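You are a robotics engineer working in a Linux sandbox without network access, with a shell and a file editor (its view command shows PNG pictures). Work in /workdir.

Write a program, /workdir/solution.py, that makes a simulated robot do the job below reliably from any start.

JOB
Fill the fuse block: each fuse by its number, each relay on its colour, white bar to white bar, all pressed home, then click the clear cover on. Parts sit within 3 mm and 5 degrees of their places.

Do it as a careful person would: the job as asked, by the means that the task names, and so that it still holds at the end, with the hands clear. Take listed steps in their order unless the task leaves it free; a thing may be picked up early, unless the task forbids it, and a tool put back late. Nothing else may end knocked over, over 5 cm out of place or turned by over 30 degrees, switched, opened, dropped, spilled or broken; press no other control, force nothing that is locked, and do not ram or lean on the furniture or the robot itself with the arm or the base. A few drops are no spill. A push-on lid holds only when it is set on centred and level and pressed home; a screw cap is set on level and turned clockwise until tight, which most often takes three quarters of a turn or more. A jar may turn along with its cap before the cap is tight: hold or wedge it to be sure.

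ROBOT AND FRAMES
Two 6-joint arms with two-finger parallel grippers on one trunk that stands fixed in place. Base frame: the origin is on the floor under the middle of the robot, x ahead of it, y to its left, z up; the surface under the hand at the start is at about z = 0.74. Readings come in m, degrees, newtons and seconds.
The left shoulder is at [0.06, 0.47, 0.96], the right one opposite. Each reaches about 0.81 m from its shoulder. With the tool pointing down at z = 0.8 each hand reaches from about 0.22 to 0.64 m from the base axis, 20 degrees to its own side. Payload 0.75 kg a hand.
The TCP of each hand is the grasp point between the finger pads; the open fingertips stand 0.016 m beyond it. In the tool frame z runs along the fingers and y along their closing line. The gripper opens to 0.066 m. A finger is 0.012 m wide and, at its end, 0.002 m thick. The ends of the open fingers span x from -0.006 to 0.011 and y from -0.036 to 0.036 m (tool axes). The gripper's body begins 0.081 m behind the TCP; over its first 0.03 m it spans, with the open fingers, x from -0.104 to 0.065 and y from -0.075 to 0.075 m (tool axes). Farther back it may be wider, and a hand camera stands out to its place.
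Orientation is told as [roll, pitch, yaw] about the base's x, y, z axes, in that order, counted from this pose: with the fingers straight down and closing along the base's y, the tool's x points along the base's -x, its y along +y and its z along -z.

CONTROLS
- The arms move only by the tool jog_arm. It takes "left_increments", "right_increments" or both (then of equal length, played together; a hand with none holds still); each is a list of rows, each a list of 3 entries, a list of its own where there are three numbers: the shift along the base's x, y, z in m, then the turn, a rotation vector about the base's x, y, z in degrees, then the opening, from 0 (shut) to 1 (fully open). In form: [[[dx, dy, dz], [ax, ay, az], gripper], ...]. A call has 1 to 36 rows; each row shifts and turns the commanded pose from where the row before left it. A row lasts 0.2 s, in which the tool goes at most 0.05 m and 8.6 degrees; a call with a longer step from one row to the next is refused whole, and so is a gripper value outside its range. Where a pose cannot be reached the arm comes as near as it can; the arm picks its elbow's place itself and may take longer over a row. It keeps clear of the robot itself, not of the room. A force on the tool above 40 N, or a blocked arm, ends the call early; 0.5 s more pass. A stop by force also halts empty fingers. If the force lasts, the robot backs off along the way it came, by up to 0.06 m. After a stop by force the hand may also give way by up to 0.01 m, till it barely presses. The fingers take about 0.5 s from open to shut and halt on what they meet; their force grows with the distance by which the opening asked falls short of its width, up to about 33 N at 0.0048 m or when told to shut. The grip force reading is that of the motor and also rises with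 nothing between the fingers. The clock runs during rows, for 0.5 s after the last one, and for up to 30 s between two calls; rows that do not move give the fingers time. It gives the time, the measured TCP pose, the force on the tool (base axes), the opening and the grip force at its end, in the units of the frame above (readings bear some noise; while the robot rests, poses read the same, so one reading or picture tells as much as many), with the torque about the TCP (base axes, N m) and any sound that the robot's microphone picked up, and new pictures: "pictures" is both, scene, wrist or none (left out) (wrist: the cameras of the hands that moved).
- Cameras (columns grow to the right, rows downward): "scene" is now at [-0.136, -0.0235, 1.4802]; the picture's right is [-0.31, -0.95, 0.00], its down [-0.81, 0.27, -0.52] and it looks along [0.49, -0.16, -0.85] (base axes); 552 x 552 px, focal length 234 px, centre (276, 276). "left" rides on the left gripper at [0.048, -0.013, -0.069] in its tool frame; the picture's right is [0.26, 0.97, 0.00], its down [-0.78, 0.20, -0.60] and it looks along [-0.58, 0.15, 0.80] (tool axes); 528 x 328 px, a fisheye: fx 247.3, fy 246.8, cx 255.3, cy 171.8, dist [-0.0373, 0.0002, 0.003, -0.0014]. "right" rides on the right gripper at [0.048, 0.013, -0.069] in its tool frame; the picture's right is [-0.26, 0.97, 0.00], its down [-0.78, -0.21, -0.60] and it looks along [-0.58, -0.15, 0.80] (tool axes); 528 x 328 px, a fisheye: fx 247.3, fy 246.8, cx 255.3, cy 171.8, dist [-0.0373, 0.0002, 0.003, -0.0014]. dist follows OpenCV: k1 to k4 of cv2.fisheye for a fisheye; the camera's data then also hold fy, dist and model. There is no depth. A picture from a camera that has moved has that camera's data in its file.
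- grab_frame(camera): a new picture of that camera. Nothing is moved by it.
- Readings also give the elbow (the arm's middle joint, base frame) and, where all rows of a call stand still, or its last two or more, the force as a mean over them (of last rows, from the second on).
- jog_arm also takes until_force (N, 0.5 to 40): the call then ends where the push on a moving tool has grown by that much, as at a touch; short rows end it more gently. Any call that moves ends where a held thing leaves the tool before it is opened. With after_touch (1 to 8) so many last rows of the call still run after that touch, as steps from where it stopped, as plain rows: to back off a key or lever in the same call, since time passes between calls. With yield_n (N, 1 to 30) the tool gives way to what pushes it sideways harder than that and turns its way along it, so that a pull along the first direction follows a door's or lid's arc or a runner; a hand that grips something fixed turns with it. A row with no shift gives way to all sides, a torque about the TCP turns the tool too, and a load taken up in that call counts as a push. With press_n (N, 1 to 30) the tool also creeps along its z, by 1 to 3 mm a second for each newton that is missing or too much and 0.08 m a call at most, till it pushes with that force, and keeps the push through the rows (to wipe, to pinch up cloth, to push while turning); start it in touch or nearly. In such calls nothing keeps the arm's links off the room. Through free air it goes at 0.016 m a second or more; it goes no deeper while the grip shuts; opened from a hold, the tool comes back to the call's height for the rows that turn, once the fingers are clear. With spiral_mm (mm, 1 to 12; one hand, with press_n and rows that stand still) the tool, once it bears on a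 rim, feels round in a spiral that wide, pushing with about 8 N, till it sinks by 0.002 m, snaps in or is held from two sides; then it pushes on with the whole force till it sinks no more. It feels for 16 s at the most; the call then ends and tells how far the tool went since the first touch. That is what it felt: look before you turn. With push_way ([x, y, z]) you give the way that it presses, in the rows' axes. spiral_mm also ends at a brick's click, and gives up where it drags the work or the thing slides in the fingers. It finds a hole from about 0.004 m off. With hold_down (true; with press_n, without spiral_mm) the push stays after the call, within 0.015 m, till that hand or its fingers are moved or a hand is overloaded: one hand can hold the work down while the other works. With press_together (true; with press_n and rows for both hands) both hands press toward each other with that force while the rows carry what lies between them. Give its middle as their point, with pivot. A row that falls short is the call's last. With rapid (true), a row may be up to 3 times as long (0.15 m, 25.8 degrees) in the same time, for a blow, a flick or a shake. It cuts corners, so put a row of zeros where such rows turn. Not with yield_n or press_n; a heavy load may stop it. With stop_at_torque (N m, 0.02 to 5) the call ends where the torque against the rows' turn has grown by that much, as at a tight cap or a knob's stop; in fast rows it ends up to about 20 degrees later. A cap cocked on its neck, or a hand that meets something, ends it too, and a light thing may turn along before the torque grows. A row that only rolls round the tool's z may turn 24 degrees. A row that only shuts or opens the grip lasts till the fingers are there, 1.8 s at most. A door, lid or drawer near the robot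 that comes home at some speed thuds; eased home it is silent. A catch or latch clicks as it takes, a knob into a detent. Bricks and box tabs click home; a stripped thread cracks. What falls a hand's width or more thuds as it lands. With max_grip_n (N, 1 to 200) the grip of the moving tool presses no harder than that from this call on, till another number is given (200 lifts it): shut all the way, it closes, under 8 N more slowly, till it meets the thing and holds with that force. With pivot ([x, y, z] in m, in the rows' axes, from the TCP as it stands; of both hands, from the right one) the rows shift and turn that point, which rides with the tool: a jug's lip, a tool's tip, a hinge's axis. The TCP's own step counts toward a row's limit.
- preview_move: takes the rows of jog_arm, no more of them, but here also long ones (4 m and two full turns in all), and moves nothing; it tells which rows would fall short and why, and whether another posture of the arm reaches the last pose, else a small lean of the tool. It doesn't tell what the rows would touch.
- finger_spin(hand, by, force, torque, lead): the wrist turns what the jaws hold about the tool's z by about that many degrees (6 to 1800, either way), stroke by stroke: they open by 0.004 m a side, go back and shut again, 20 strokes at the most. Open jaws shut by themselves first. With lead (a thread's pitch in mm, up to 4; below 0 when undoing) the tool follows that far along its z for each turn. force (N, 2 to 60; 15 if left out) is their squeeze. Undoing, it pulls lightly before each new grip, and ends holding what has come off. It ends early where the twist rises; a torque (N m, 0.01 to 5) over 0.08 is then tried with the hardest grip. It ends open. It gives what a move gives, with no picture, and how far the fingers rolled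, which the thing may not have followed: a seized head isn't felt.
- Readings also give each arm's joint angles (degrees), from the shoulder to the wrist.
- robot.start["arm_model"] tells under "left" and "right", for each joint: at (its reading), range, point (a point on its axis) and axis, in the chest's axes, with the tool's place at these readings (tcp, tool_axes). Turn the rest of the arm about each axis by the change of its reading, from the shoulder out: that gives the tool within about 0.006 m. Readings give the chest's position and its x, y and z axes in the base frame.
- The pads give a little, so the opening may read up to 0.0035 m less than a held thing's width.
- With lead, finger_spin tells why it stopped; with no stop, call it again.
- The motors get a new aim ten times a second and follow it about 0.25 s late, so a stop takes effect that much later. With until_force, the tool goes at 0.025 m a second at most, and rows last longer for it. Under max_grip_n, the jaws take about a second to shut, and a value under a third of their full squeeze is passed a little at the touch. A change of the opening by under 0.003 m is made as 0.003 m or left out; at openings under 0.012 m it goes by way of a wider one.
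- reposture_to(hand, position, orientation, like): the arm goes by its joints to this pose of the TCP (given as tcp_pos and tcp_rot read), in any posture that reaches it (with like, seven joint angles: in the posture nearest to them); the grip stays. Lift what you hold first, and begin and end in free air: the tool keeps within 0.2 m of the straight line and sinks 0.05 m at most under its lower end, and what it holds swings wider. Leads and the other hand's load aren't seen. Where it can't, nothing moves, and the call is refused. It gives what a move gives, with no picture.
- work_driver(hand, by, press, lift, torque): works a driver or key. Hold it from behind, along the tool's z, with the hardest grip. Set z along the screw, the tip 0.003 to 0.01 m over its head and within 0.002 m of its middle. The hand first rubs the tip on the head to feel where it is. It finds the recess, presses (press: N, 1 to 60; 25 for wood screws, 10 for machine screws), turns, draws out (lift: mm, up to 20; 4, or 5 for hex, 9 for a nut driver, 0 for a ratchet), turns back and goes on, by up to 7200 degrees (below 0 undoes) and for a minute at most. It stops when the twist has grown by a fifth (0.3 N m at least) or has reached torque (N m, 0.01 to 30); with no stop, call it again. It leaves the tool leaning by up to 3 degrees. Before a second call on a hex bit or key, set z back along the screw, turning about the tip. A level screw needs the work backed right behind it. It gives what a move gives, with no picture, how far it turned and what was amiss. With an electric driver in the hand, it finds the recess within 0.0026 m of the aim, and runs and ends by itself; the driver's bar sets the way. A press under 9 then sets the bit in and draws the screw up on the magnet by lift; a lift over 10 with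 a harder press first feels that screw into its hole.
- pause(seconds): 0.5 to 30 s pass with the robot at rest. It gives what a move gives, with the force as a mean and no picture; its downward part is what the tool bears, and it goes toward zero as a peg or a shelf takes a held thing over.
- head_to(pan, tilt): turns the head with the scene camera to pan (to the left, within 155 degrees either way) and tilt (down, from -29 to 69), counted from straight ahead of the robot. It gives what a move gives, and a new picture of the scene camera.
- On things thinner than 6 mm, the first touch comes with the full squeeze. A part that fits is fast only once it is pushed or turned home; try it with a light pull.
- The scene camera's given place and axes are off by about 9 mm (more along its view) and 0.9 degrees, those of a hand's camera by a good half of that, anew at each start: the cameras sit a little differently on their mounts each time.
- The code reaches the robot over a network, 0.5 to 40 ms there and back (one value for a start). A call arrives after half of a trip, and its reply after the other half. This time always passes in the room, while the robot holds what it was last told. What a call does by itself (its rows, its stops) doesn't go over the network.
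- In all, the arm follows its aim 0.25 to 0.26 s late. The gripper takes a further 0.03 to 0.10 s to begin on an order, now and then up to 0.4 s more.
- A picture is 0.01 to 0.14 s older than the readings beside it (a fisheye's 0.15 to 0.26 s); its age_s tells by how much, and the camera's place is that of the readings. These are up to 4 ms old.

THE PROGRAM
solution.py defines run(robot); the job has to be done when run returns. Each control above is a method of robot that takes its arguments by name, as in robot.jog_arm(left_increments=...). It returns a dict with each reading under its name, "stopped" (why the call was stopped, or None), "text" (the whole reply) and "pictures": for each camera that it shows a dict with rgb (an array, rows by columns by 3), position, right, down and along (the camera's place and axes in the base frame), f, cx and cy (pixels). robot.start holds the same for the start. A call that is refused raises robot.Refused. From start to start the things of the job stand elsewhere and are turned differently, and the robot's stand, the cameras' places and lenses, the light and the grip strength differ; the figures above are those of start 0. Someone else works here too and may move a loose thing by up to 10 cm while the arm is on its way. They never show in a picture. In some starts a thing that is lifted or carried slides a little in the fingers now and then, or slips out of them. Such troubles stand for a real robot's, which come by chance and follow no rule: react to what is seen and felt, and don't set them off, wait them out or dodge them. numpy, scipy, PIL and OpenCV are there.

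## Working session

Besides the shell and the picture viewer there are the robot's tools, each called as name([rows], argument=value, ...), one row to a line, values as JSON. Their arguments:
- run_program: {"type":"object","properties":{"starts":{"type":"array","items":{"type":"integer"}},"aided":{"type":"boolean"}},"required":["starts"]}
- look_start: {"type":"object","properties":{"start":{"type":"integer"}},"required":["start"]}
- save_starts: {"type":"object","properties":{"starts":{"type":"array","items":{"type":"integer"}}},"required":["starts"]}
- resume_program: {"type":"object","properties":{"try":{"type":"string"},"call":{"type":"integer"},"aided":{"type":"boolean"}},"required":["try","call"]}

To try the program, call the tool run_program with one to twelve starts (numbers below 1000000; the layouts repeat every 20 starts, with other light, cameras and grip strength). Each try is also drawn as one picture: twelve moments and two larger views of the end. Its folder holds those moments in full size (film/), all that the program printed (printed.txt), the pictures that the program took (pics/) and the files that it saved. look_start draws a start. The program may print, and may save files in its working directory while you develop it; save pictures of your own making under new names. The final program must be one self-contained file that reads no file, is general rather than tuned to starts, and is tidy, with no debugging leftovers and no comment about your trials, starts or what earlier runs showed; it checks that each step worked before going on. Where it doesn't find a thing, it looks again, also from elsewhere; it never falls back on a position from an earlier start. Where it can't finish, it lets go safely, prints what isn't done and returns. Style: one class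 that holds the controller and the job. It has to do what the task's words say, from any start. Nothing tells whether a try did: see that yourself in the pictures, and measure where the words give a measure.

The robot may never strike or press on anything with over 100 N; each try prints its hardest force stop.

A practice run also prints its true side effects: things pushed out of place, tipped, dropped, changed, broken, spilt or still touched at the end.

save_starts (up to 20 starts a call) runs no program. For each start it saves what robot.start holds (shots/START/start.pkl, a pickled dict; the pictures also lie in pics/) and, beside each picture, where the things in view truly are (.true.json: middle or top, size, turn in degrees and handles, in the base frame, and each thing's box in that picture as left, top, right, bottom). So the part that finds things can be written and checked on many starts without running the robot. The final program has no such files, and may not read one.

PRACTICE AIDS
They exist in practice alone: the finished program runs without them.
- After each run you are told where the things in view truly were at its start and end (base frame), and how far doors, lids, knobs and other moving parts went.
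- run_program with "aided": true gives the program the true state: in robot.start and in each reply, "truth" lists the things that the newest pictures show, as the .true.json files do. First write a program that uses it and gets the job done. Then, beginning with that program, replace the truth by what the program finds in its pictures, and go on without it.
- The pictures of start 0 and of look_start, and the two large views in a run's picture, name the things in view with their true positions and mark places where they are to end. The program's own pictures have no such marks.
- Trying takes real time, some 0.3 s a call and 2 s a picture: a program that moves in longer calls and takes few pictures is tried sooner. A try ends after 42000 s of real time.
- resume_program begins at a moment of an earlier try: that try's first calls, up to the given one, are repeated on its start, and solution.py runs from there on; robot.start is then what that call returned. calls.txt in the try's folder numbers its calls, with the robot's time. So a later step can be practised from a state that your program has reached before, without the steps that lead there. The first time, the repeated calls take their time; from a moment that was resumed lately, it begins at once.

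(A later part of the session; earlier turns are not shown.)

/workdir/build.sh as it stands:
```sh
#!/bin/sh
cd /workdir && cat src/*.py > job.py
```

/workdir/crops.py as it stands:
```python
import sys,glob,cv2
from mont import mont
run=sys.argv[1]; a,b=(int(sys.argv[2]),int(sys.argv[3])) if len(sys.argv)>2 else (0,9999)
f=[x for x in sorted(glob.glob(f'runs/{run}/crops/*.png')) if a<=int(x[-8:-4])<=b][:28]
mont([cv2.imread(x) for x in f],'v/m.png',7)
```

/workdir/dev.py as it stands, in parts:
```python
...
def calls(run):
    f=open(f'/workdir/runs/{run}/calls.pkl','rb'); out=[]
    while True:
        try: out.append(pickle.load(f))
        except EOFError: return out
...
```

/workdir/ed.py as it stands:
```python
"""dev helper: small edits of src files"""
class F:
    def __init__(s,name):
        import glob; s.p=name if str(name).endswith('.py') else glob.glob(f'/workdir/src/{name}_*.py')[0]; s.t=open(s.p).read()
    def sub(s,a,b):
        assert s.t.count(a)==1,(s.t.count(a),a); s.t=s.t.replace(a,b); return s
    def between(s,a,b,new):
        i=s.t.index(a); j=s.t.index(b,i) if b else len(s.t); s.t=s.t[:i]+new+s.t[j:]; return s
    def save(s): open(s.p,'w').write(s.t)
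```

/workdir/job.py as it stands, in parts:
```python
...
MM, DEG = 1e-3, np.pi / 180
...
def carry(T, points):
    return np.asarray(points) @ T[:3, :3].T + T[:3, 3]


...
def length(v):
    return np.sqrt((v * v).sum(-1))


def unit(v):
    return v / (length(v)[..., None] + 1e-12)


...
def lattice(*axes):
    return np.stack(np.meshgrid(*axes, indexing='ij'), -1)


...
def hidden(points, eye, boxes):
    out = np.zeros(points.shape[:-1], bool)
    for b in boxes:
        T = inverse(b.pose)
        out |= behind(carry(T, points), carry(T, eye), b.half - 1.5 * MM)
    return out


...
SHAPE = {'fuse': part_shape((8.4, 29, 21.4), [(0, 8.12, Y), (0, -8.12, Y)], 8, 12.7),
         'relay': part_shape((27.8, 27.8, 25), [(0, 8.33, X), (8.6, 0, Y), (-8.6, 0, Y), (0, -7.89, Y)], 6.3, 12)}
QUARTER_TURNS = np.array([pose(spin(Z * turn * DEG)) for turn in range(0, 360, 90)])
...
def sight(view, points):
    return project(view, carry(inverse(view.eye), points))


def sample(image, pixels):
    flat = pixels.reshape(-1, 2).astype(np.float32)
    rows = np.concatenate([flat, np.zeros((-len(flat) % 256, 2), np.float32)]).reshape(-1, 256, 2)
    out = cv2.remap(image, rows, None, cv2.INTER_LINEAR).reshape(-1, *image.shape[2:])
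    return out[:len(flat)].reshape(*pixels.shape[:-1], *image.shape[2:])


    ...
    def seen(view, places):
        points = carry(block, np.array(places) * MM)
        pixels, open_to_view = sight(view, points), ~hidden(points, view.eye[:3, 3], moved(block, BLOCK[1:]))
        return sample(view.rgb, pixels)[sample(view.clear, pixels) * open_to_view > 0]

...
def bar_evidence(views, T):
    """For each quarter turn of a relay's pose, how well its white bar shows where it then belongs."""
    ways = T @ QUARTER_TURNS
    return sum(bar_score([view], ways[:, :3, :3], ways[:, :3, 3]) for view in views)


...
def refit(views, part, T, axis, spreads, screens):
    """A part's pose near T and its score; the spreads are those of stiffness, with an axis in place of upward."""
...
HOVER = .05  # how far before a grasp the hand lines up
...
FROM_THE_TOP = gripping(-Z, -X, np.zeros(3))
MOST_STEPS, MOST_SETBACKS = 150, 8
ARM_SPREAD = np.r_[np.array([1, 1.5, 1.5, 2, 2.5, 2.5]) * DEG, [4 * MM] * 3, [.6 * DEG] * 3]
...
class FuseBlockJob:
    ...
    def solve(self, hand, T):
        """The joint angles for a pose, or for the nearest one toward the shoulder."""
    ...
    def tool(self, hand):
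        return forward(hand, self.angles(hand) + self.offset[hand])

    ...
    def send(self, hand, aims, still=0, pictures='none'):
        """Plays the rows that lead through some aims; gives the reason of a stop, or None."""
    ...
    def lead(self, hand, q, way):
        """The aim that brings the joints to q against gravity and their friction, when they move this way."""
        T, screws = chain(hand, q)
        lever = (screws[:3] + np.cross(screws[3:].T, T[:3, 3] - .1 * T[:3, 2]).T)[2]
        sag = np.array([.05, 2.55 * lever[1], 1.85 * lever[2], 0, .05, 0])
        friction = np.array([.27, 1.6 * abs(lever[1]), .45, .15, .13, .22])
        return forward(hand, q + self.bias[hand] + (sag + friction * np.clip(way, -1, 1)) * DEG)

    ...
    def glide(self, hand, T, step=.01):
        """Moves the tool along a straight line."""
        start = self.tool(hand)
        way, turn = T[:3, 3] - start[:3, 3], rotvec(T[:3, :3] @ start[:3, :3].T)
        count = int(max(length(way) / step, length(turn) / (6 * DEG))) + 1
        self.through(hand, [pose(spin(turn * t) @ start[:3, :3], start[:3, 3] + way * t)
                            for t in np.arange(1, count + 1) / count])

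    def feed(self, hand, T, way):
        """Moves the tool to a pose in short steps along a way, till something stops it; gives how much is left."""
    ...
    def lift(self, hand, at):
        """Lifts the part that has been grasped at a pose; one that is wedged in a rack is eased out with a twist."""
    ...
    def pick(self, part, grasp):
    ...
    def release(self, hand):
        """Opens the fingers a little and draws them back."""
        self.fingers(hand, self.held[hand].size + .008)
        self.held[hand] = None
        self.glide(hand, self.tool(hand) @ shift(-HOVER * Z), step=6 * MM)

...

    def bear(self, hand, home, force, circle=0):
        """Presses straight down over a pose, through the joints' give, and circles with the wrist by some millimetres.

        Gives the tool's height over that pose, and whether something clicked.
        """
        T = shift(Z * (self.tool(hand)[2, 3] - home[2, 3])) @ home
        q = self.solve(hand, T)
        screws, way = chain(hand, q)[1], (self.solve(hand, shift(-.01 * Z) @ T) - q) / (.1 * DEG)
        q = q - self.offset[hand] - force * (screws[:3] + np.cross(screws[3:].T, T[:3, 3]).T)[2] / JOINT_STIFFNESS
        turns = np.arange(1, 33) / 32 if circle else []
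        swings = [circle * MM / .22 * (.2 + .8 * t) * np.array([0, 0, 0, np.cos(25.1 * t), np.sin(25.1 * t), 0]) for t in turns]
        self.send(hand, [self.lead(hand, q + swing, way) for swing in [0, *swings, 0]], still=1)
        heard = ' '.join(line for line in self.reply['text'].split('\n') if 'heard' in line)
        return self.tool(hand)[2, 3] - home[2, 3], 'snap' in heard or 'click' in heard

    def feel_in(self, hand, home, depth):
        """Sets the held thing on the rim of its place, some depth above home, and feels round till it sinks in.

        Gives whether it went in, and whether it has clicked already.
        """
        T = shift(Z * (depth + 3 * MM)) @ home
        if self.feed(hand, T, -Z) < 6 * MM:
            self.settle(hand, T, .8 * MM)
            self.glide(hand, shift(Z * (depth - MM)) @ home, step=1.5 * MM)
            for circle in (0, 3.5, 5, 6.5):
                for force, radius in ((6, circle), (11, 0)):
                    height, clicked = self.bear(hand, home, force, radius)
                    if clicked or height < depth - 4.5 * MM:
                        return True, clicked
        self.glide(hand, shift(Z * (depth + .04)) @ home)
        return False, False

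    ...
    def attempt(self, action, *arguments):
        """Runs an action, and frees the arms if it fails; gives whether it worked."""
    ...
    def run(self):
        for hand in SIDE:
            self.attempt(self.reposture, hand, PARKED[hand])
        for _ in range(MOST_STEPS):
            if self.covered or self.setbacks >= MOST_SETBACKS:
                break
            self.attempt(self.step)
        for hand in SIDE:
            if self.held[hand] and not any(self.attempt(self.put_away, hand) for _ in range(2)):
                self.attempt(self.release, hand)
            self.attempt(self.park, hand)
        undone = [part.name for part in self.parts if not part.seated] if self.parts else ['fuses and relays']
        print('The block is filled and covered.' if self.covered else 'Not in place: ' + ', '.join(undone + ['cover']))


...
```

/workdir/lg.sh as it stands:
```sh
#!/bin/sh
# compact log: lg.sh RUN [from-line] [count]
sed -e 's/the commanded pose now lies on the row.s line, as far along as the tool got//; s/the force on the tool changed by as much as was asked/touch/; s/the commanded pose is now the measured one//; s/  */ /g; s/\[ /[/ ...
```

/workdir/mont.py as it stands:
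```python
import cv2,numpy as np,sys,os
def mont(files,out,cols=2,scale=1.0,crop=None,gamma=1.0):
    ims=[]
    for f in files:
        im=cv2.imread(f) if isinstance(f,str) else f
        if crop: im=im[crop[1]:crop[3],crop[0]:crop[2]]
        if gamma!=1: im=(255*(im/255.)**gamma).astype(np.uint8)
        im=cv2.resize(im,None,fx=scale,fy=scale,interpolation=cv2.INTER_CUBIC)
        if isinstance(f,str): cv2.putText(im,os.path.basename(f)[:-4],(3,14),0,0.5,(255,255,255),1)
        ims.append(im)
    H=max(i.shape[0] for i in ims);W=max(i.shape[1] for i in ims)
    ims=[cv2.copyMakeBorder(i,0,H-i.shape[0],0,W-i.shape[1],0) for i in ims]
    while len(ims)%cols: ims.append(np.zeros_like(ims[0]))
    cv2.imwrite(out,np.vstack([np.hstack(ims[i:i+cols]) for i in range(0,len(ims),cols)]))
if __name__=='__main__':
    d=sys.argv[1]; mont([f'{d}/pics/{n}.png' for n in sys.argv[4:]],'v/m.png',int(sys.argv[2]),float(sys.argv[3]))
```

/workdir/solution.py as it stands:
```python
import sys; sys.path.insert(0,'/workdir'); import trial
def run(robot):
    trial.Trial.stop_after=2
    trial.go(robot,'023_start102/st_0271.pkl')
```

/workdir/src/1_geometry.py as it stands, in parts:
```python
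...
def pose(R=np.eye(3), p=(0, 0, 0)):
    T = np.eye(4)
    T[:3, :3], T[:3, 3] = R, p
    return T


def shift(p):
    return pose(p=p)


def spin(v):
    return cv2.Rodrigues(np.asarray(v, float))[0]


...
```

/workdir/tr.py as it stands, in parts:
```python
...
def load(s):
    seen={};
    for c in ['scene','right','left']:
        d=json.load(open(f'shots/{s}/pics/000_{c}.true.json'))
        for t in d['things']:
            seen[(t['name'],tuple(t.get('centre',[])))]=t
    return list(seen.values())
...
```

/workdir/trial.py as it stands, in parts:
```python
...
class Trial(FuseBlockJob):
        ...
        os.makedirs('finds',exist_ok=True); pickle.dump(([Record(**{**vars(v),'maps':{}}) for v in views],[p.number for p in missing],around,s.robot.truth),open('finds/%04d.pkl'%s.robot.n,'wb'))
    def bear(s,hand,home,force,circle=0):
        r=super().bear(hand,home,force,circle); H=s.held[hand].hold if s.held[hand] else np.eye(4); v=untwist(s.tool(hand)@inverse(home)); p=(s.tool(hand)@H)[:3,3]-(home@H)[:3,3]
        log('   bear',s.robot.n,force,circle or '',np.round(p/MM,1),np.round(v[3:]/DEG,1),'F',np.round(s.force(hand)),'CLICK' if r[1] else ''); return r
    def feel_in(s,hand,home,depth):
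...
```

```bash
cd /workdir && ./lg.sh 025_start102 1 40 170; python3 crops.py 025_start102 0 400; ls runs/025_start102/pics | head -20; python3 - <<'E'
import dev,numpy as np
C=dev.calls('025_start102')
for i,(n,kw,r) in enumerate(C[8:32]): print(i+280,r['right_tcp_pos'],r['right_tcp_rot'],r['right_contact_force'],r['right_moment'],r['right_grip_width'])
E
```

```text
 plan yellow fuse [248. -60. 776.] lead 0.10 r direct c1.2 lean0 sz8+15 roll0 bite11
pick 271 t=480 yellow fuse
 refit 273 pick sc 0.78 [-2.3 -2.8 -0.5] [0.3 0.9 -9.7] err [-7. 0.5 -1.6] tilt 1/1 was [-7.1 4.2 -1.1] t 0/1
 feed 279 n4 [0.2 -0.3 -0.4] [-0.1 0.1 -0.1]
 take 280 [0.1 -0.5 -0.3] [-0. 0. 0.] w 7.9 F [-1.7 -3.8 3.9]
 feed 282 n2 [-0. -0.1 12.4] [-0.2 -0.1 0.4]
 feed 285 n2 [-0.8 2.7 11.4] [-0.6 0.5 0.4]
 feed 288 n2 [0. 2.5 11.3] [-0.8 -0.1 1.]
 feed 291 n2 [0.4 2.7 10.7] [-0.4 -0. 0.4]
 feed 295 n3 [-0.4 4. 7.9] [-0.4 0.5 -3.1]
!! 298 RuntimeError('the part is stuck')
inspect 300 t=513 yellow fuse
 found yellow fuse [244. -63. 781.] lead 0.18 err [-6.5 0.3 0.2] tilt 4/4
 plan yellow fuse [244. -63. 781.] lead 0.18 err [-6.5 0.3 0.2] tilt 4/4 r direct c1.3 lean4 sz8+15 roll0 bite11
pick 306 t=530 yellow fuse
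 refit 308 pick sc 0.70 [0.3 -0.8 -0.1] [-0.1 0.2 -1.9] err [-5.8 -0.3 0.2] tilt 4/4 was [-6.5 0.3 0.2] t 4/4
 feed 317 n4 [0.1 -0.1 0.2] [-0. -0.1 0.1]
 take 318 [-0.1 0.2 0.5] [-0. -0.1 -0.2] w 7.9 F [0.8 2.6 4.6]
 feed 320 n2 [0.9 -0.2 12.7] [-0. -0. 0.]
 feed 323 n2 [0.1 -0.1 12.1] [0.2 0.1 1.]
 feed 326 n2 [-0.6 -0.3 11.8] [0.2 -0.1 0.7]
 feed 329 n2 [1.5 -4.1 10.6] [0.9 0.2 -0.2]
 feed 332 n2 [-0.9 -4.2 7.3] [0.4 -0.8 -2.7]
!! 335 RuntimeError('the part is stuck')
314_right.json
314_right.png
344_right.json
344_right.png
346_right.json
346_right.png
349_right.json
349_right.png
351_right.json
351_right.png
280 [0.2508, -0.059, 0.7915] [1.1, -1.7, 116.9] [-4.1, -7.4, 3.0] [-0.12, 0.1, -0.07] 0.023
281 [0.2509, -0.0588, 0.7915] [1.1, -1.8, 116.8] [-1.7, -3.8, 3.9] [-0.11, -0.14, -0.07] 0.0079
282 [0.2507, -0.0589, 0.7918] [1.1, -1.7, 116.7] [1.9, 1.0, -12.1] [0.26, -0.13, 0.01] 0.0079
283 [0.2508, -0.0589, 0.7921] [1.3, -1.9, 116.4] [1.0, 4.0, -14.3] [0.22, -0.1, -0.08] 0.0079
284 [0.251, -0.0599, 0.7922] [0.8, -2.0, 126.9] [3.2, 9.1, -6.0] [0.2, 0.0, -0.83] 0.0094
285 [0.2505, -0.0602, 0.7925] [0.8, -1.8, 127.6] [2.0, 5.4, -22.5] [0.39, -0.05, -0.71] 0.0097
286 [0.2474, -0.0606, 0.793] [1.3, -1.3, 128.4] [-0.4, 1.2, -18.0] [0.37, -0.11, -0.7] 0.0097
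287 [0.2481, -0.0617, 0.7928] [1.0, -1.7, 138.7] [-2.3, 0.7, -1.6] [0.17, 0.01, -1.11] 0.0122
288 [0.248, -0.0618, 0.7931] [1.0, -1.7, 139.7] [1.7, 6.3, -15.8] [-0.05, 0.13, -1.0] 0.0126
289 [0.248, -0.0618, 0.7932] [1.1, -1.7, 139.8] [-1.2, 1.2, -16.5] [0.15, 0.01, -1.2] 0.0126
290 [0.2488, -0.0625, 0.7931] [0.7, -1.6, 151.3] [0.4, 3.4, -1.1] [-0.27, 0.26, -1.28] 0.0158
291 [0.2482, -0.0629, 0.7935] [0.6, -1.6, 152.1] [3.9, 12.5, -14.9] [-0.12, 0.04, -1.38] 0.0173
292 [0.2483, -0.063, 0.7937] [0.3, -1.5, 152.4] [-0.1, 2.3, -17.8] [-0.02, 0.03, -1.49] 0.0173
293 [0.2484, -0.0604, 0.7947] [1.1, -1.3, 109.0] [-5.9, -14.0, -0.8] [0.03, 0.01, 0.63] 0.009
294 [0.2482, -0.0601, 0.7954] [1.5, -1.2, 108.5] [-7.7, -12.0, -16.4] [0.16, -0.19, 0.62] 0.009
295 [0.2477, -0.06, 0.7959] [1.6, -1.3, 108.1] [-1.1, -0.7, -20.0] [0.12, -0.13, 0.65] 0.009
296 [0.2475, -0.0596, 0.7966] [1.8, -1.3, 107.9] [-4.4, -5.5, -22.0] [0.22, -0.17, 0.62] 0.009
297 [0.2475, -0.059, 0.7969] [1.6, -1.8, 117.5] [-7.4, -9.5, 0.8] [-0.23, 0.0, -0.24] 0.0079
298 [0.2511, -0.0559, 0.7981] [0.8, -2.3, 117.8] [-5.3, -5.3, -0.3] [-0.01, -0.02, -0.12] 0.0176
299 [0.2581, -0.0495, 0.8618] [-1.0, -3.7, 118.3] [0.4, 0.6, -5.5] [0.13, -0.05, -0.08] 0.0169
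300 [0.2572, -0.0511, 0.8585] [-0.5, -3.4, 118.2] [0.5, -0.2, 3.5] [-0.09, 0.04, 0.04] 0.0169
301 [0.2571, -0.0513, 0.8582] [-0.4, -3.4, 118.2] [0.9, 0.7, 3.3] [-0.08, 0.11, -0.02] 0.0169
302 [0.2338, -0.0417, 0.8466] [3.0, 1.6, -19.5] [-0.6, 0.7, 3.0] [-0.07, 0.06, 0.03] 0.0659
303 [0.2334, -0.0419, 0.8455] [2.9, 1.6, -19.5] [-1.3, -3.6, 3.3] [-0.02, 0.0, 0.02] 0.0659
```

```bash
cd /workdir && python3 - <<'E'
import cv2,numpy as np,pickle,glob
from job import *
d=pickle.load(open(sorted(glob.glob('runs/025_start102/finds/*.pkl'))[0],'rb'))
views=d[0]; c=np.array([.244,-.063,.772]); ims=[]
d2=pickle.load(open('runs/025_start102/crops/0273.pkl','rb'))
for v in d2[0]+views[:3]:
    u=sight(v,c).astype(int); im=np.pad(v.rgb,((80,80),(80,80),(0,0)))[u[1]+80-60:u[1]+80+60,u[0]+80-60:u[0]+80+60]
    ims.append(cv2.resize(im,None,fx=3,fy=3,interpolation=cv2.INTER_CUBIC))
cv2.imwrite('v/m.png',np.hstack(ims)[...,::-1])
E
```

```text
(no output)
```

View /workdir/v/m.png

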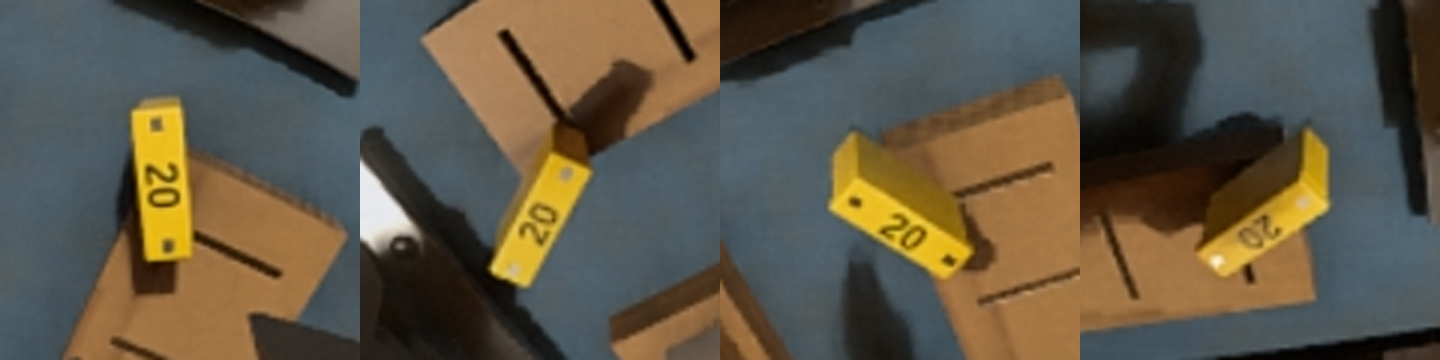

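```bash
cd /workdir && cat > e1.py <<'E'
from ed import F
f=F(6)
f.between("    def lift(self, hand, at):","    def pick(self, part, grasp):",'''    def lift(self, hand, centre):
        """Lifts the part that has been grasped round a point; one that is wedged in a rack is wiggled out."""
        start = self.tool(hand)
        free = self.feed(hand, shift(.013 * Z) @ start, Z) < 4 * MM
        for turn in (-10, 8) * 12:
            if not free:
                T = pose(spin(Z * turn * DEG), centre) @ shift(-centre) @ start
                free = self.bear(hand, T, -24)[0] > .016
        if not free:
            self.bear(hand, start, 0)
            self.release(hand)
            raise RuntimeError('the part is stuck')
        self.glide(hand, shift(HOVER * Z) @ start, step=6 * MM)

''')
f.sub("self.lift(hand, seen)","self.lift(hand, seen[:3, 3])")
f.sub("(self.solve(hand, shift(-.01 * Z) @ T) - q) / (.1 * DEG)","(self.solve(hand, shift(-np.copysign(.01, force) * Z) @ T) - q) / (.1 * DEG)")
f.save()
E
python3 e1.py && ./build.sh && sed -i 's/stop_after=2/stop_after=1/' solution.py
```

```text
(no output)
```

resume_program(try="023_start102", call=271, aided=true)

```text
start 102: the program ran to its end; ended at 539 s after 41 calls; force stops 2, the hardest at 40 N; side effects: none; picture: runs/026_start102/film.png
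truly, at the start (base frame, m): fuse block middle [0.288, -0.208, 0.769], turned -90.0 degrees; blue cube relay middle [0.328, 0.05, 0.772], turned -90.0 degrees; grey cube relay middle [0.329, -0.05, 0.772], turned -90.0 degrees; green cube relay middle [0.367, 0.111, 0.766], turned -138.0 degrees; brown cube relay middle [0.328, 0.0, 0.772], turned -180.0 degrees; thirty amp fuse middle [0.384, 0.193, 0.744], turned -176.0 degrees; twenty amp fuse middle [0.234, 0.011, 0.771], turned -90.0 degrees; fifty amp fuse middle [0.234, -0.02, 0.771], turned -90.0 degrees; sixty amp fuse middle [0.233, 0.104, 0.771], turned -90.0 degrees; twenty amp fuse middle [0.254, -0.059, 0.771], turned 41.0 degrees; forty amp fuse middle [0.234, 0.042, 0.771], turned -90.0 degrees; clear fuse cover middle [0.286, -0.445, 0.784], turned -90.0 degrees; multimeter knob middle [0.491, -0.3, 0.776], turned to 0.0 degrees (shut 0.0, open 120.0); multimeter middle [0.505, -0.305, 0.754], turned -90.0 degrees; lithium cell middle [0.452, -0.2, 0.749], turned -78.0 degrees; red test probe middle [0.45, -0.41, 0.745], turned -90.0 degrees
truly, at the end (base frame, m): fuse block middle [0.266, -0.216, 0.769], turned -86.0 degrees; blue cube relay middle [0.289, 0.045, 0.772], turned -86.0 degrees; grey cube relay middle [0.296, -0.055, 0.772], turned -86.0 degrees; green cube relay middle [0.324, 0.107, 0.766], turned 19.0 degrees; brown cube relay middle [0.292, -0.005, 0.772], turned -176.0 degrees; fifty amp fuse middle [0.252, -0.202, 0.791], turned -86.0 degrees; twenty amp fuse middle [0.223, -0.072, 0.782], turned 35.0 degrees; forty amp fuse middle [0.196, 0.03, 0.771], turned -86.0 degrees; clear fuse cover middle [0.279, -0.452, 0.784], turned -86.0 degrees; sponge middle [0.465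, 0.04, 0.756]; scrap basin middle [0.595, 0.21, 0.791], turned -90.0 degrees; memory stick middle [0.465, 0.468, 0.775], turned -90.0 degrees; dead capacitor middle [0.605, 0.17, 0.762], turned -90.0 degrees; usb hub middle [0.465, 0.44, 0.749], turned -90.0 degrees; scrap circuit board middle [0.617, 0.232, 0.749], turned -65.0 degrees; hub cable middle [0.616, 0.336, 0.747]
truly, parts that move: multimeter knob turns from 0 (shut) to 120 (open) degrees: 0 at the start, 0 to 0 on the way, 0 at the end
Setback: the right arm did not get through: stopped in row 3 (right hand): the force on the tool passed its limit at 40 N (the readings are from after the stop); the commanded pose is now the measured one.
Setback: the yellow fuse has slipped from the right hand.
Traceback (most recent call last):
  File "/workdir/trial.py", line 95, in go
    s.run(); print('end t=%.0f calls %d cpu %.0f'%(s.reply['time'],spy.n,time.process_time()))
    ~~~~~^^
  File "/workdir/job.py", line 1699, in run
    self.attempt(self.release, hand)
    ~~~~~~~~~~~~^^^^^^^^^^^^^^^^^^^^
  File "/workdir/job.py", line 1681, in attempt
    action(*arguments)
    ~~~~~~^^^^^^^^^^^^
  File "/workdir/job.py", line 1396, in release
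    self.fingers(hand, self.held[hand].size + .008)
                       ^^^^^^^^^^^^^^^^^^^^
AttributeError: 'NoneType' object has no attribute 'size'
```

```bash
cd /workdir && ./lg.sh 026_start102 5 40 170
```

```text
 take 280 [0.6 -0.4 -0.9] [0.1 0. 0.] w 7.9 F [1.1 -1.2 5.4]
 feed 282 n2 [0. -0.1 12.2] [-0.1 0.1 0.1]
 bear 283 -24 [-1. 1.2 2.6] [-0.1 0.1 1.5] F [2. 1. -31.] 
 bear 284 -24 [-1.3 2. 3.9] [0. 0.4 -1.5] F [2. 7. -31.] 
 bear 285 -24 [-1.8 2.3 5.] [-0.2 0. 2.] F [4. 7. -29.] 
 bear 286 -24 [-1.6 3.4 5.7] [0.2 0.3 -1.5] F [6. 17. -28.] 
 bear 287 -24 [-2.9 3.3 6.7] [0. 0.2 2.3] F [3. 6. -30.] 
 bear 288 -24 [-2.3 4.2 7.4] [0.2 0.4 -1.6] F [3. 11. -30.] 
 bear 289 -24 [-3.1 4.3 8.1] [0.1 0.1 2.2] F [5. 10. -30.] 
 bear 290 -24 [-2.4 4.9 9.1] [0.2 0.3 -1.6] F [5. 14. -30.] 
 bear 291 -24 [-3.4 4.5 9.6] [0.1 0. 2.5] F [4. 12. -29.] 
 bear 292 -24 [-2.7 4.9 10.3] [0.2 0.3 -1.4] F [3. 13. -29.] 
 bear 293 -24 [-3.1 4.9 11.1] [0.2 0.1 2.2] F [7. 16. -28.] 
 bear 294 -24 [-2.7 5.3 12.] [0.3 0.4 -1.4] F [5. 15. -30.] 
 bear 295 -24 [-2.9 5.2 12.7] [0.2 0. 1.9] F [8. 16. -28.] 
 bear 296 -24 [-2.8 5.4 13.3] [0.4 0.4 -1.5] F [5. 15. -28.] 
 bear 297 -24 [-3.3 5.7 13.8] [0.2 -0.1 1.5] F [8. 16. -29.] 
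 bear 298 -24 [-2.8 5.7 15.] [0.4 0.3 -1.4] F [8. 20. -29.] 
 bear 299 -24 [-3.1 5.9 15.4] [0.4 -0.1 1.7] F [9. 18. -29.] 
 bear 300 -24 [-2.7 5.3 16.] [0.3 0.4 -1.3] F [6. 17. -30.] 
 bear 301 -24 [-2.8 5.5 16.8] [0.3 -0. 1.7] F [8. 15. -30.] 
 [302] stopped in row 6 (right hand): the force on the tool passed its limit at 40 N (the readings are from after the stop); 
 refit 303 hold sc 0.55 [-0.3 -3.1 -1.9] [1. -0.2 -0.1] err [-7.5 -1.1 3.4] tilt 3/5 was [-8.8 1.7 5.2] t 4/5
lay 303 t=526 right
 [304] stopped in row 3 (right hand): the force on the tool passed its limit at 40 N (the readings are from after the stop); 
lay 307 t=530 right
```

```bash
cd /workdir && cat > e1.py <<'E'
from ed import F
f=F(6)
f.between("    def lift(self, hand, centre):","    def pick(self, part, grasp):",'''    def lift(self, hand):
        """Lifts what the fingers have just shut on; a part that is wedged in a rack is wiggled out."""
        start = self.tool(hand)
        for _ in range(5):
            if self.feed(hand, shift(Z * (self.tool(hand)[2, 3] - start[2, 3] + .013)) @ start, Z) < 4 * MM:
                return self.glide(hand, shift(HOVER * Z) @ start, step=6 * MM)
            self.surveyed = False
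            self.bear(hand, start, -20, WIGGLE)
        self.bear(hand, start, 0)
        self.release(hand)
        raise RuntimeError('the part is stuck')

''')
f.sub("self.lift(hand, seen[:3, 3])","self.lift(hand)")
f.sub("def bear(self, hand, home, force, circle=0):","def bear(self, hand, home, force, swings=()):")
f.sub("Presses straight down over a pose, through the joints' give, and circles with the wrist by some millimetres.","Presses straight down over a pose, through the joints' give, while the wrist goes through some swings.")
f.between("        turns = np.arange(1, 33) / 32 if circle","        self.send(hand, [self.lead(hand, q + swing","")
f.sub("""                for force, radius in ((6, circle), (11, 0)):
                    height, clicked = self.bear(hand, home, force, radius)
""","""                for force, swings in ((6, circle * SPIRAL if circle else ()), (11, ())):
                    height, clicked = self.bear(hand, home, force, swings)
""")
f.sub("""            if self.held[hand] and not any(self.attempt(self.put_away, hand) for _ in range(2)):
                self.attempt(self.release, hand)
""","""            for action in (self.put_away, self.put_away, self.release):
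                if self.held[hand]:
                    self.attempt(action, hand)
""")
f.save()
F(5).sub("MOST_STEPS, MOST","""# Swings of the joints: a spiral of the fingertips that grows to a millimetre, and a twisting to and fro.
SPIRAL = np.array([(.2 + .8 * t) * MM / .22 * np.array([0, 0, 0, np.cos(8 * np.pi * t), np.sin(8 * np.pi * t), 0])
                   for t in np.arange(1, 33) / 32])
WIGGLE = np.array([[0, 0, 0, 0, 0, turn * DEG] for turn in (-8, -8, 0, 8, 8, 0) * 5])
MOST_STEPS, MOST""").save()
F('/workdir/trial.py').sub("def bear(s,hand,home,force,circle=0):","def bear(s,hand,home,force,circle=()):").sub("force,circle or '',","force,'%.1f'%(np.abs(circle).max()*220) if len(circle) else '',").save()
E
python3 e1.py && ./build.sh
```

```text
(no output)
```

resume_program(try="023_start102", call=271, aided=true)

```text
start 102: the program ran to its end; ended at 552 s after 39 calls; force stops 0; side effects: none; picture: runs/027_start102/film.png
truly, at the start (base frame, m): fuse block middle [0.288, -0.208, 0.769], turned -90.0 degrees; blue cube relay middle [0.328, 0.05, 0.772], turned -90.0 degrees; grey cube relay middle [0.329, -0.05, 0.772], turned -90.0 degrees; green cube relay middle [0.367, 0.111, 0.766], turned -138.0 degrees; brown cube relay middle [0.328, 0.0, 0.772], turned -180.0 degrees; thirty amp fuse middle [0.384, 0.193, 0.744], turned -176.0 degrees; twenty amp fuse middle [0.234, 0.011, 0.771], turned -90.0 degrees; fifty amp fuse middle [0.234, -0.02, 0.771], turned -90.0 degrees; sixty amp fuse middle [0.233, 0.104, 0.771], turned -90.0 degrees; twenty amp fuse middle [0.254, -0.059, 0.771], turned 41.0 degrees; forty amp fuse middle [0.234, 0.042, 0.771], turned -90.0 degrees; clear fuse cover middle [0.286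, -0.445, 0.784], turned -90.0 degrees; multimeter knob middle [0.491, -0.3, 0.776], turned to 0.0 degrees (shut 0.0, open 120.0); multimeter middle [0.505, -0.305, 0.754], turned -90.0 degrees; lithium cell middle [0.452, -0.2, 0.749], turned -78.0 degrees; red test probe middle [0.45, -0.41, 0.745], turned -90.0 degrees
truly, at the end (base frame, m): fuse block middle [0.286, -0.209, 0.769], turned -89.0 degrees; blue cube relay middle [0.325, 0.05, 0.772], turned -89.0 degrees; grey cube relay middle [0.326, -0.05, 0.772], turned -89.0 degrees; green cube relay middle [0.364, 0.11, 0.766], turned -137.0 degrees; brown cube relay middle [0.325, 0.0, 0.772], turned -179.0 degrees; thirty amp fuse middle [0.273, -0.134, 0.791], turned 91.0 degrees; twenty amp fuse middle [0.273, -0.164, 0.791], turned -89.0 degrees; fifty amp fuse middle [0.274, -0.194, 0.791], turned -89.0 degrees; sixty amp fuse middle [0.274, -0.224, 0.791], turned 91.0 degrees; twenty amp fuse middle [0.283, 0.201, 0.744], turned -91.0 degrees; forty amp fuse middle [0.231, 0.04, 0.771], turned -89.0 degrees; clear fuse cover middle [0.285, -0.446, 0.784], turned -89.0 degrees; red test probe middle [0.45, -0.41, 0.745], turned -90.0 degrees; black test probe middle [0.474, -0.41, 0.745], turned -90.0 degrees; multimeter knob middle [0.491, -0.3, 0.776], turned to 0.0 degrees (shut 0.0, open 120.0); usb hub middle [0.465, 0.44, 0.749], turned -90.0 degrees
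truly, parts that move: multimeter knob turns from 0 (shut) to 120 (open) degrees: 0 at the start, 0 to 0 on the way, 0 at the end
Not in place: yellow fuse, orange fuse, blue relay, grey relay, green relay, brown relay, cover
end t=552 calls 310 cpu 1
```

```bash
cd /workdir && ./lg.sh 027_start102 5 40 170
```

```text
 take 280 [-0.6 -0.4 -0.5] [0.1 -0.1 -0.1] w 7.9 F [-0.7 -0.9 3.5]
 feed 282 n2 [-0.1 -0.1 12.4] [0. 0.1 0.1]
 bear 283 -20 30.7 [-2.1 2.8 6.5] [0.2 0.1 -0.1] F [4. 12. -21.] 
 feed 285 n2 [-3.1 1. 12.5] [-0.1 -0.2 -0.3]
 bear 286 -20 30.7 [-4.4 1.4 11.4] [-0.3 0.3 -0.2] F [2. 10. -26.] 
 feed 288 n2 [-3. 3.6 12.4] [-0.4 -0.1 -0.6]
 bear 289 -20 30.7 [-1.8 0.1 18.] [-0.3 0.2 -0.5] F [0. 8. -25.] 
 feed 291 n2 [-0.5 3.5 12.4] [-0.7 0.1 -0.2]
 bear 292 -20 30.7 [12.7 12. 56.4] [3.6 -2.2 -0.6] F [0. 3. -2.] 
 feed 295 n3 [2.2 -1.8 -4.7] [0.4 0.2 0.2]
 refit 297 hold sc 0.50 [-1.4 0.1 -0.8] [-0. 0. -0.2] err [-6.5 -0.5 6.9] tilt 1/9 was [-5.3 0.2 7.6] t 1/9
lay 297 t=532 right
 refit 299 hold sc 0.48 [-0.1 0.6 -0.2] [0. -0. -0.] err [-9.7 -3.6 5.4] tilt 36/39 was [-10.3 -3.8 5.6] t 36/39
 feed 307 n4 [-1.8 4.9 -3.4] [-0.7 -0.1 0.1]
```

```bash
cd /workdir && cat > t_sl.py <<'E'
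import pickle,glob,sys,time
from job import *
np.set_printoptions(suppress=True,precision=1,linewidth=160)
def multi(view,part,T,axis,spreads,pen,slides=(0,4,8)):
    down=unit(axis*axis[2]-Z)
    r=[refit([view],part,shift(down*s*MM)@T,axis,spreads,[]) for s in slides]
    return r
out=[]
for f in sorted(glob.glob('runs/023_start1*/crops/*.pkl'))[::2]:
    views,part,T,axis,spreads,screens,who,tr=pickle.load(open(f,'rb'))
    if who!='check_hold' or views[0].hand!='right' or T[2,2]<.99 or not tr: continue
    c=carry(T,[0,0,-SHAPE[part.kind].pin_length/2]); t=min(tr,key=lambda t:length(c-t['centre']))
    if t['tilt']>2: continue
    r=multi(views[0],part,T,axis,(1.2,.3,.3,.5),0,(-8,-4,0,4,8))
    ex=np.cross(axis,-Z)
    out.append((part.kind,part.colour,[(sc,(U[:3,3]-T[:3,3])@ex/MM,(T[2,3]-U[2,3])/MM,(c[2]-t['centre'][2])/MM) for U,sc in r]))
pickle.dump(out,open('v/sl.pkl','wb'))
for kind in ('fuse','relay'):
    A=np.array([o[2] for o in out if o[0]==kind]); print(kind,len(A))
    print(' score rel',np.round(np.percentile(A[:,:,0]-A[:,2:3,0],[10,50,90],axis=0),2).tolist())
    print(' x',np.round(np.percentile(A[:,:,1],[10,50,90],axis=0),1).tolist())
    print(' z',np.round(np.percentile(A[:,:,2]-A[:,:,3],[10,50,90],axis=0),1).tolist())
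E
time python3 t_sl.py
```

```text
fuse 78
 score rel [[-0.23, -0.14, 0.0, -0.08, -0.12], [-0.17, -0.09, 0.0, -0.0, -0.06], [-0.07, -0.04, 0.0, 0.08, 0.06]]
 x [[-0.5, -0.5, -0.7, -1.6, -2.6], [0.8, 0.3, -0.1, -0.9, -1.7], [2.1, 1.1, 0.1, -0.6, -0.8]]
 z [[-8.7, -5.1, -1.3, 1.9, 5.3], [-6.1, -2.3, 1.2, 4.2, 7.8], [-4.8, -1.1, 2.0, 5.0, 8.7]]
relay 47
 score rel [[-0.36, -0.25, 0.0, -0.17, -0.38], [-0.25, -0.12, 0.0, -0.05, -0.21], [-0.07, -0.01, 0.0, 0.02, -0.06]]
 x [[-0.4, 0.0, -0.4, -0.9, -2.2], [1.3, 0.8, 0.0, -0.5, -0.4], [2.5, 1.3, 0.3, -0.1, 0.3]]
 z [[-7.9, -4.0, 0.5, 1.6, 4.2], [-6.0, -0.8, 1.5, 3.3, 8.7], [-2.4, 0.7, 2.3, 4.7, 10.6]]
real	0m5.540s
user	0m5.292s
sys	0m0.264s
```

```bash
cd /workdir && grep -A9 "pick.*grey relay" runs/023_start119/log.txt | grep "refit" | cut -c1-40; grep -A9 "pick.*grey relay" runs/023_start111/log.txt | grep "refit" | cut -c1-40;  python3 - <<'E'
import cv2,numpy as np,pickle,glob
from job import *
rows=[]
for run in ('119','111','108','105','104'):
    ims=[]
    for f in sorted(glob.glob(f'runs/023_start{run}/crops/*.pkl')):
        views,part,T,axis,spreads,screens,who,tr=pickle.load(open(f,'rb'))
        if part.name!='grey relay' or views[-1].hand!='right' or who=='examine' or len(ims)>=6: continue
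        v=views[-1]; u=sight(v,carry(T,[0,0,.0125])).astype(int); h=int(.026*247/length(T[:3,3]-v.eye[:3,3]))
        im=np.pad(v.rgb,((120,120),(120,120),(0,0)))[u[1]+120-h:u[1]+120+h,u[0]+120-h:u[0]+120+h]
        im=cv2.resize(im,(170,170)); cv2.putText(im,run+' '+f[-7:-4]+who[:5],(2,12),0,.45,(255,255,0)); ims.append(im)
    rows.append(np.hstack(ims+[np.zeros((170,170,3),np.uint8)]*(6-len(ims))))
cv2.imwrite('v/m.png',np.vstack(rows)[...,::-1])
E
```

```text
   refit 440 pick sc 0.86 [-0.1  0.2  0.
   refit 450 check_hold sc 0.75 [-0.7  0
   refit 452 check_hold sc 0.88 [-0.3 -0
   refit 466 pick sc 0.81 [-0.   1.1  0.
   refit 477 check_hold sc 0.79 [-0.   0
   refit 484 examine sc 0.68 [ 1.5 -0.2 
   refit 485 check_hold sc 0.73 [ 0.1 -0
   refit 487 check_hold sc 0.86 [-0.6  0
   refit 573 pick sc 0.41 [ 0.  -0.  -0.
   refit 586 check_hold sc 0.07 [ 0.2 -0
   refit 593 examine sc 0.50 [ 3.5  1.1 
   refit 594 check_hold sc 0.35 [ 0.4 -0
   refit 596 check_hold sc 0.30 [0.7 0.1
```

View /workdir/v/m.png

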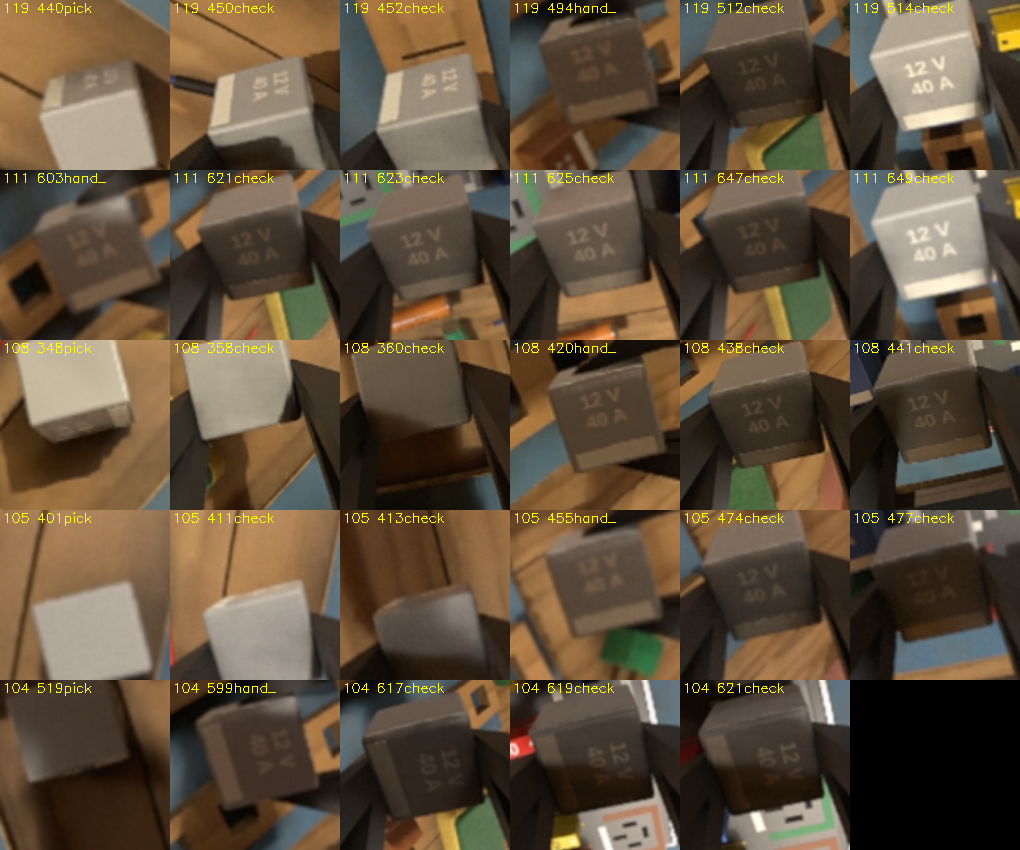

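```bash
cd /workdir && cat > t_bar.py <<'E'
import pickle,glob,sys,time,os
from job import *
np.set_printoptions(suppress=True,precision=2,linewidth=160)
if not os.path.exists('v/bars.pkl'):
  data=[]
  for d in sorted(glob.glob('runs/02[23]_start*')):
    pend=[]
    for f in sorted(glob.glob(d+'/crops/*.pkl')):
        try: views,part,T,axis,spreads,screens,who,tr=pickle.load(open(f,'rb'))
        except Exception: continue
        if part.kind!='relay' or who in('examine','check_seats','<listcomp>'): continue
        if who=='pick' or pend and pend[-1][1]!=part.colour: pend=[]
        T=refit(views,part,T,axis,spreads,screens)[0]
        for v in views: v.maps={}
        pend+=[(v,part.colour,T,f[9:-4]+who) for v in views]
        if T[2,2]>.99 and tr and who=='check_hold' and views[0].hand=='right' and tr[0]['tilt']<5:
            k=round((tr[0]['yaw']-np.arctan2(T[1,0],T[0,0])/DEG)/90)%4
            data+=[(*p,k) for p in pend]; pend=[]
  pickle.dump(data,open('v/bars.pkl','wb'))
data=pickle.load(open('v/bars.pkl','rb'))
def prof(v,T):
    ys=np.arange(-16,8.1,1); P=lattice(np.linspace(-9,9,7),ys,[12.5])[:,:,0]*MM
    return np.median(np.log(sample(v.rgb,sight(v,carry(T,P))).mean(-1)+10),0)
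if __name__=='__main__':
  from collections import Counter
  print(len(data),Counter((c,(int(bar_evidence([v],T).argmax())-k)%4) for v,c,T,n,k in data))
  for v,c,T,n,k in [d for d in data if d[1]=='grey' and ('111' in d[3] or '119' in d[3])][::3]:
    print(n[5:],k,bar_evidence([v],T)); p=prof(v,T@QUARTER_TURNS[k]); print('  ',np.round((p-p[11])*100).astype(int))
E
python3 t_bar.py
```

```text
398 Counter({('brown', 0): 99, ('blue', 0): 91, ('green', 0): 91, ('grey', 0): 75, ('grey', 1): 14, ('grey', 3): 5, ('green', 1): 4, ('green', 2): 4, ('brown', 2): 4, ('blue', 2): 3, ('brown', 1): 3, ('grey', 2): 3, ('green', 3): 1, ('blue', 1): 1})
111/crops/0573pick 0 [0. 0. 0. 0.]
   [16 12 14 14 17 16 14 13 13  6  4  0 -3 -3 -2 -1  1  2  5  4  3  3  4  5  7]
111/crops/0596check_hold 0 [ 0.53 -0.19 -0.39 -0.39]
   [-65 -45 -10   7  28  28  28  28  27   3   0   0   0   0   0   1   7   6   5   1   0   0   1   4   4]
111/crops/0603hand_over 0 [-0.24 -0.19 -0.33 -0.33]
   [-53 -41  -3   8  26  28  29  29  23   7  -1   0   0   1   2   5   9   7   4   3   4   6   7  10  16]
111/crops/0625check_hold 0 [ 0.13 -0.3  -0.39 -0.34]
   [49 48 38 25 29 29 28 30 22  4  0  0  1  1  3  6  7  8 10  6  6  7  6  5 10]
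111/crops/0651check_hold 0 [ 0.5  -0.29 -0.4  -0.33]
   [-38 -34   2  30  32  32  33  30  12  -1   0   0   1  -1  -2   2   8   9   1   0   2   9   4   3  13]
111/crops/0682check_hold 0 [ 0.56 -0.29 -0.41 -0.33]
   [ 17  16  17  27  27  26  27  25   7   0   0   0  -1  -2  -4   2   7   1  -7  -9 -10 -12 -10 -11 -10]
119/crops/0485check_hold 0 [ 0.41 -0.2  -0.33 -0.31]
   [12 10 12 34 23 29 29 29 30 16 -1  0 -1  0 -1 -1  3 13 11  7  0  0  2  6  7]
119/crops/0494hand_over 0 [-0.17  0.24 -0.33 -0.33]
   [ -98 -126  -35   11   31   30   31   32   26    0    0    0    0    0   -1    2    7    8   12   10    3   15   25    9   20]
119/crops/0514check_hold 0 [ 0.36 -0.24 -0.36 -0.19]
   [-146 -123  -26   32   34   32   32   32   13    1    1    0    1    1    2    1    1    1    3    3    5    7    8    7    7]
119/crops/0546check_hold 0 [ 0.38 -0.24 -0.36 -0.22]
   [-38 -41 -14  30  31  31  31  30  10   1  -1   0   0   0   0   2   2   1   3   2   5   6   6   5   6]
119/crops/0574check_hold 0 [ 0.41 -0.24 -0.37 -0.27]
   [ 31  31  21  22  25  25  25  23   7  -1   2   0  -4  -2  -5  -3  -5  -4 -10 -13 -14 -11 -12 -14 -14]
```

```bash
cd /workdir && cat > t_bar2.py <<'E'
from t_bar import *
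from collections import Counter
import job
old=job.bar_score
def mk(rows,scale,chan,pc):
  def bar_score(views, R, p, screens=()):
    strips, score, count = lattice(np.linspace(-9, 9, 7), rows, [12.5])[:, :, 0] * MM, 0, 1
    for view in views:
        ray, points = view.eye[:3, 3] - p, strips @ R.transpose(0, 2, 1)[:, None] + p[:, None, None]
        pixels, facing = sight(view, points), np.clip(((unit(ray) * R[:, :, 2]).sum(1) - .35) * 4, 0, 1)
        seen = (sample(view.clear, pixels) * ~hidden(points, view.eye[:3, 3], screens)).mean((1, 2))
        pale, weight = np.log(chan(sample(view.rgb, pixels),-1) + 10.), (.18 / length(ray)) ** 2 * facing * seen ** 4
        steps = np.minimum(pale[..., :-4], pale[..., 1:-3]) - np.maximum(pale[..., 3:-1], pale[..., 4:])
        step = np.percentile(steps, pc, axis=1).max(1)
        score, count = score + weight * (np.clip(step / scale, -.3, 1) - .25), count + weight
    return score / count
  return bar_score
for name,f in [('old',old)]+[((r[0],len(r),s,c.__name__,pc),mk(r,s,c,pc)) for r in (np.arange(-12,-2,1.5),np.arange(-11.25,-2.9,1.5),np.arange(-11.5,-3,1.25)) for s in(.2,) for c in (np.min,np.mean) for pc in(15,30)]:
    job.bar_score=f; m=[]
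    for v,c,T,n,k in data:
        e=bar_evidence([v],T); m.append((e[k]-np.delete(e,k).max(),c=='grey',np.abs(e).max()>.05))
    m=np.array(m); g=m[:,1]>0; ok=m[:,2]>0
    print(name,'grey mean %.2f wrong %d'%(m[g&ok,0].mean(),(m[g&ok,0]<-.05).sum()),'other %.2f wrong %d'%(m[~g&ok,0].mean(),(m[~g&ok,0]<-.05).sum()),ok.sum())
E
python3 t_bar2.py
```

```text
old grey mean 0.35 wrong 20 other 0.65 wrong 10 364
(np.float64(-12.0), 7, 0.2, 'min', 15) grey mean 0.45 wrong 10 other 0.69 wrong 6 364
(np.float64(-12.0), 7, 0.2, 'min', 30) grey mean 0.47 wrong 6 other 0.63 wrong 10 363
(np.float64(-12.0), 7, 0.2, 'mean', 15) grey mean 0.54 wrong 6 other 0.70 wrong 8 364
(np.float64(-12.0), 7, 0.2, 'mean', 30) grey mean 0.55 wrong 5 other 0.63 wrong 10 363
(np.float64(-11.25), 6, 0.2, 'min', 15) grey mean 0.48 wrong 11 other 0.70 wrong 6 364
(np.float64(-11.25), 6, 0.2, 'min', 30) grey mean 0.51 wrong 6 other 0.67 wrong 5 364
(np.float64(-11.25), 6, 0.2, 'mean', 15) grey mean 0.58 wrong 6 other 0.70 wrong 6 364
(np.float64(-11.25), 6, 0.2, 'mean', 30) grey mean 0.59 wrong 5 other 0.67 wrong 9 364
(np.float64(-11.5), 7, 0.2, 'min', 15) grey mean 0.45 wrong 9 other 0.65 wrong 12 364
(np.float64(-11.5), 7, 0.2, 'min', 30) grey mean 0.49 wrong 6 other 0.58 wrong 13 364
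(np.float64(-11.5), 7, 0.2, 'mean', 15) grey mean 0.54 wrong 6 other 0.65 wrong 11 364
(np.float64(-11.5), 7, 0.2, 'mean', 30) grey mean 0.57 wrong 2 other 0.59 wrong 11 364
```

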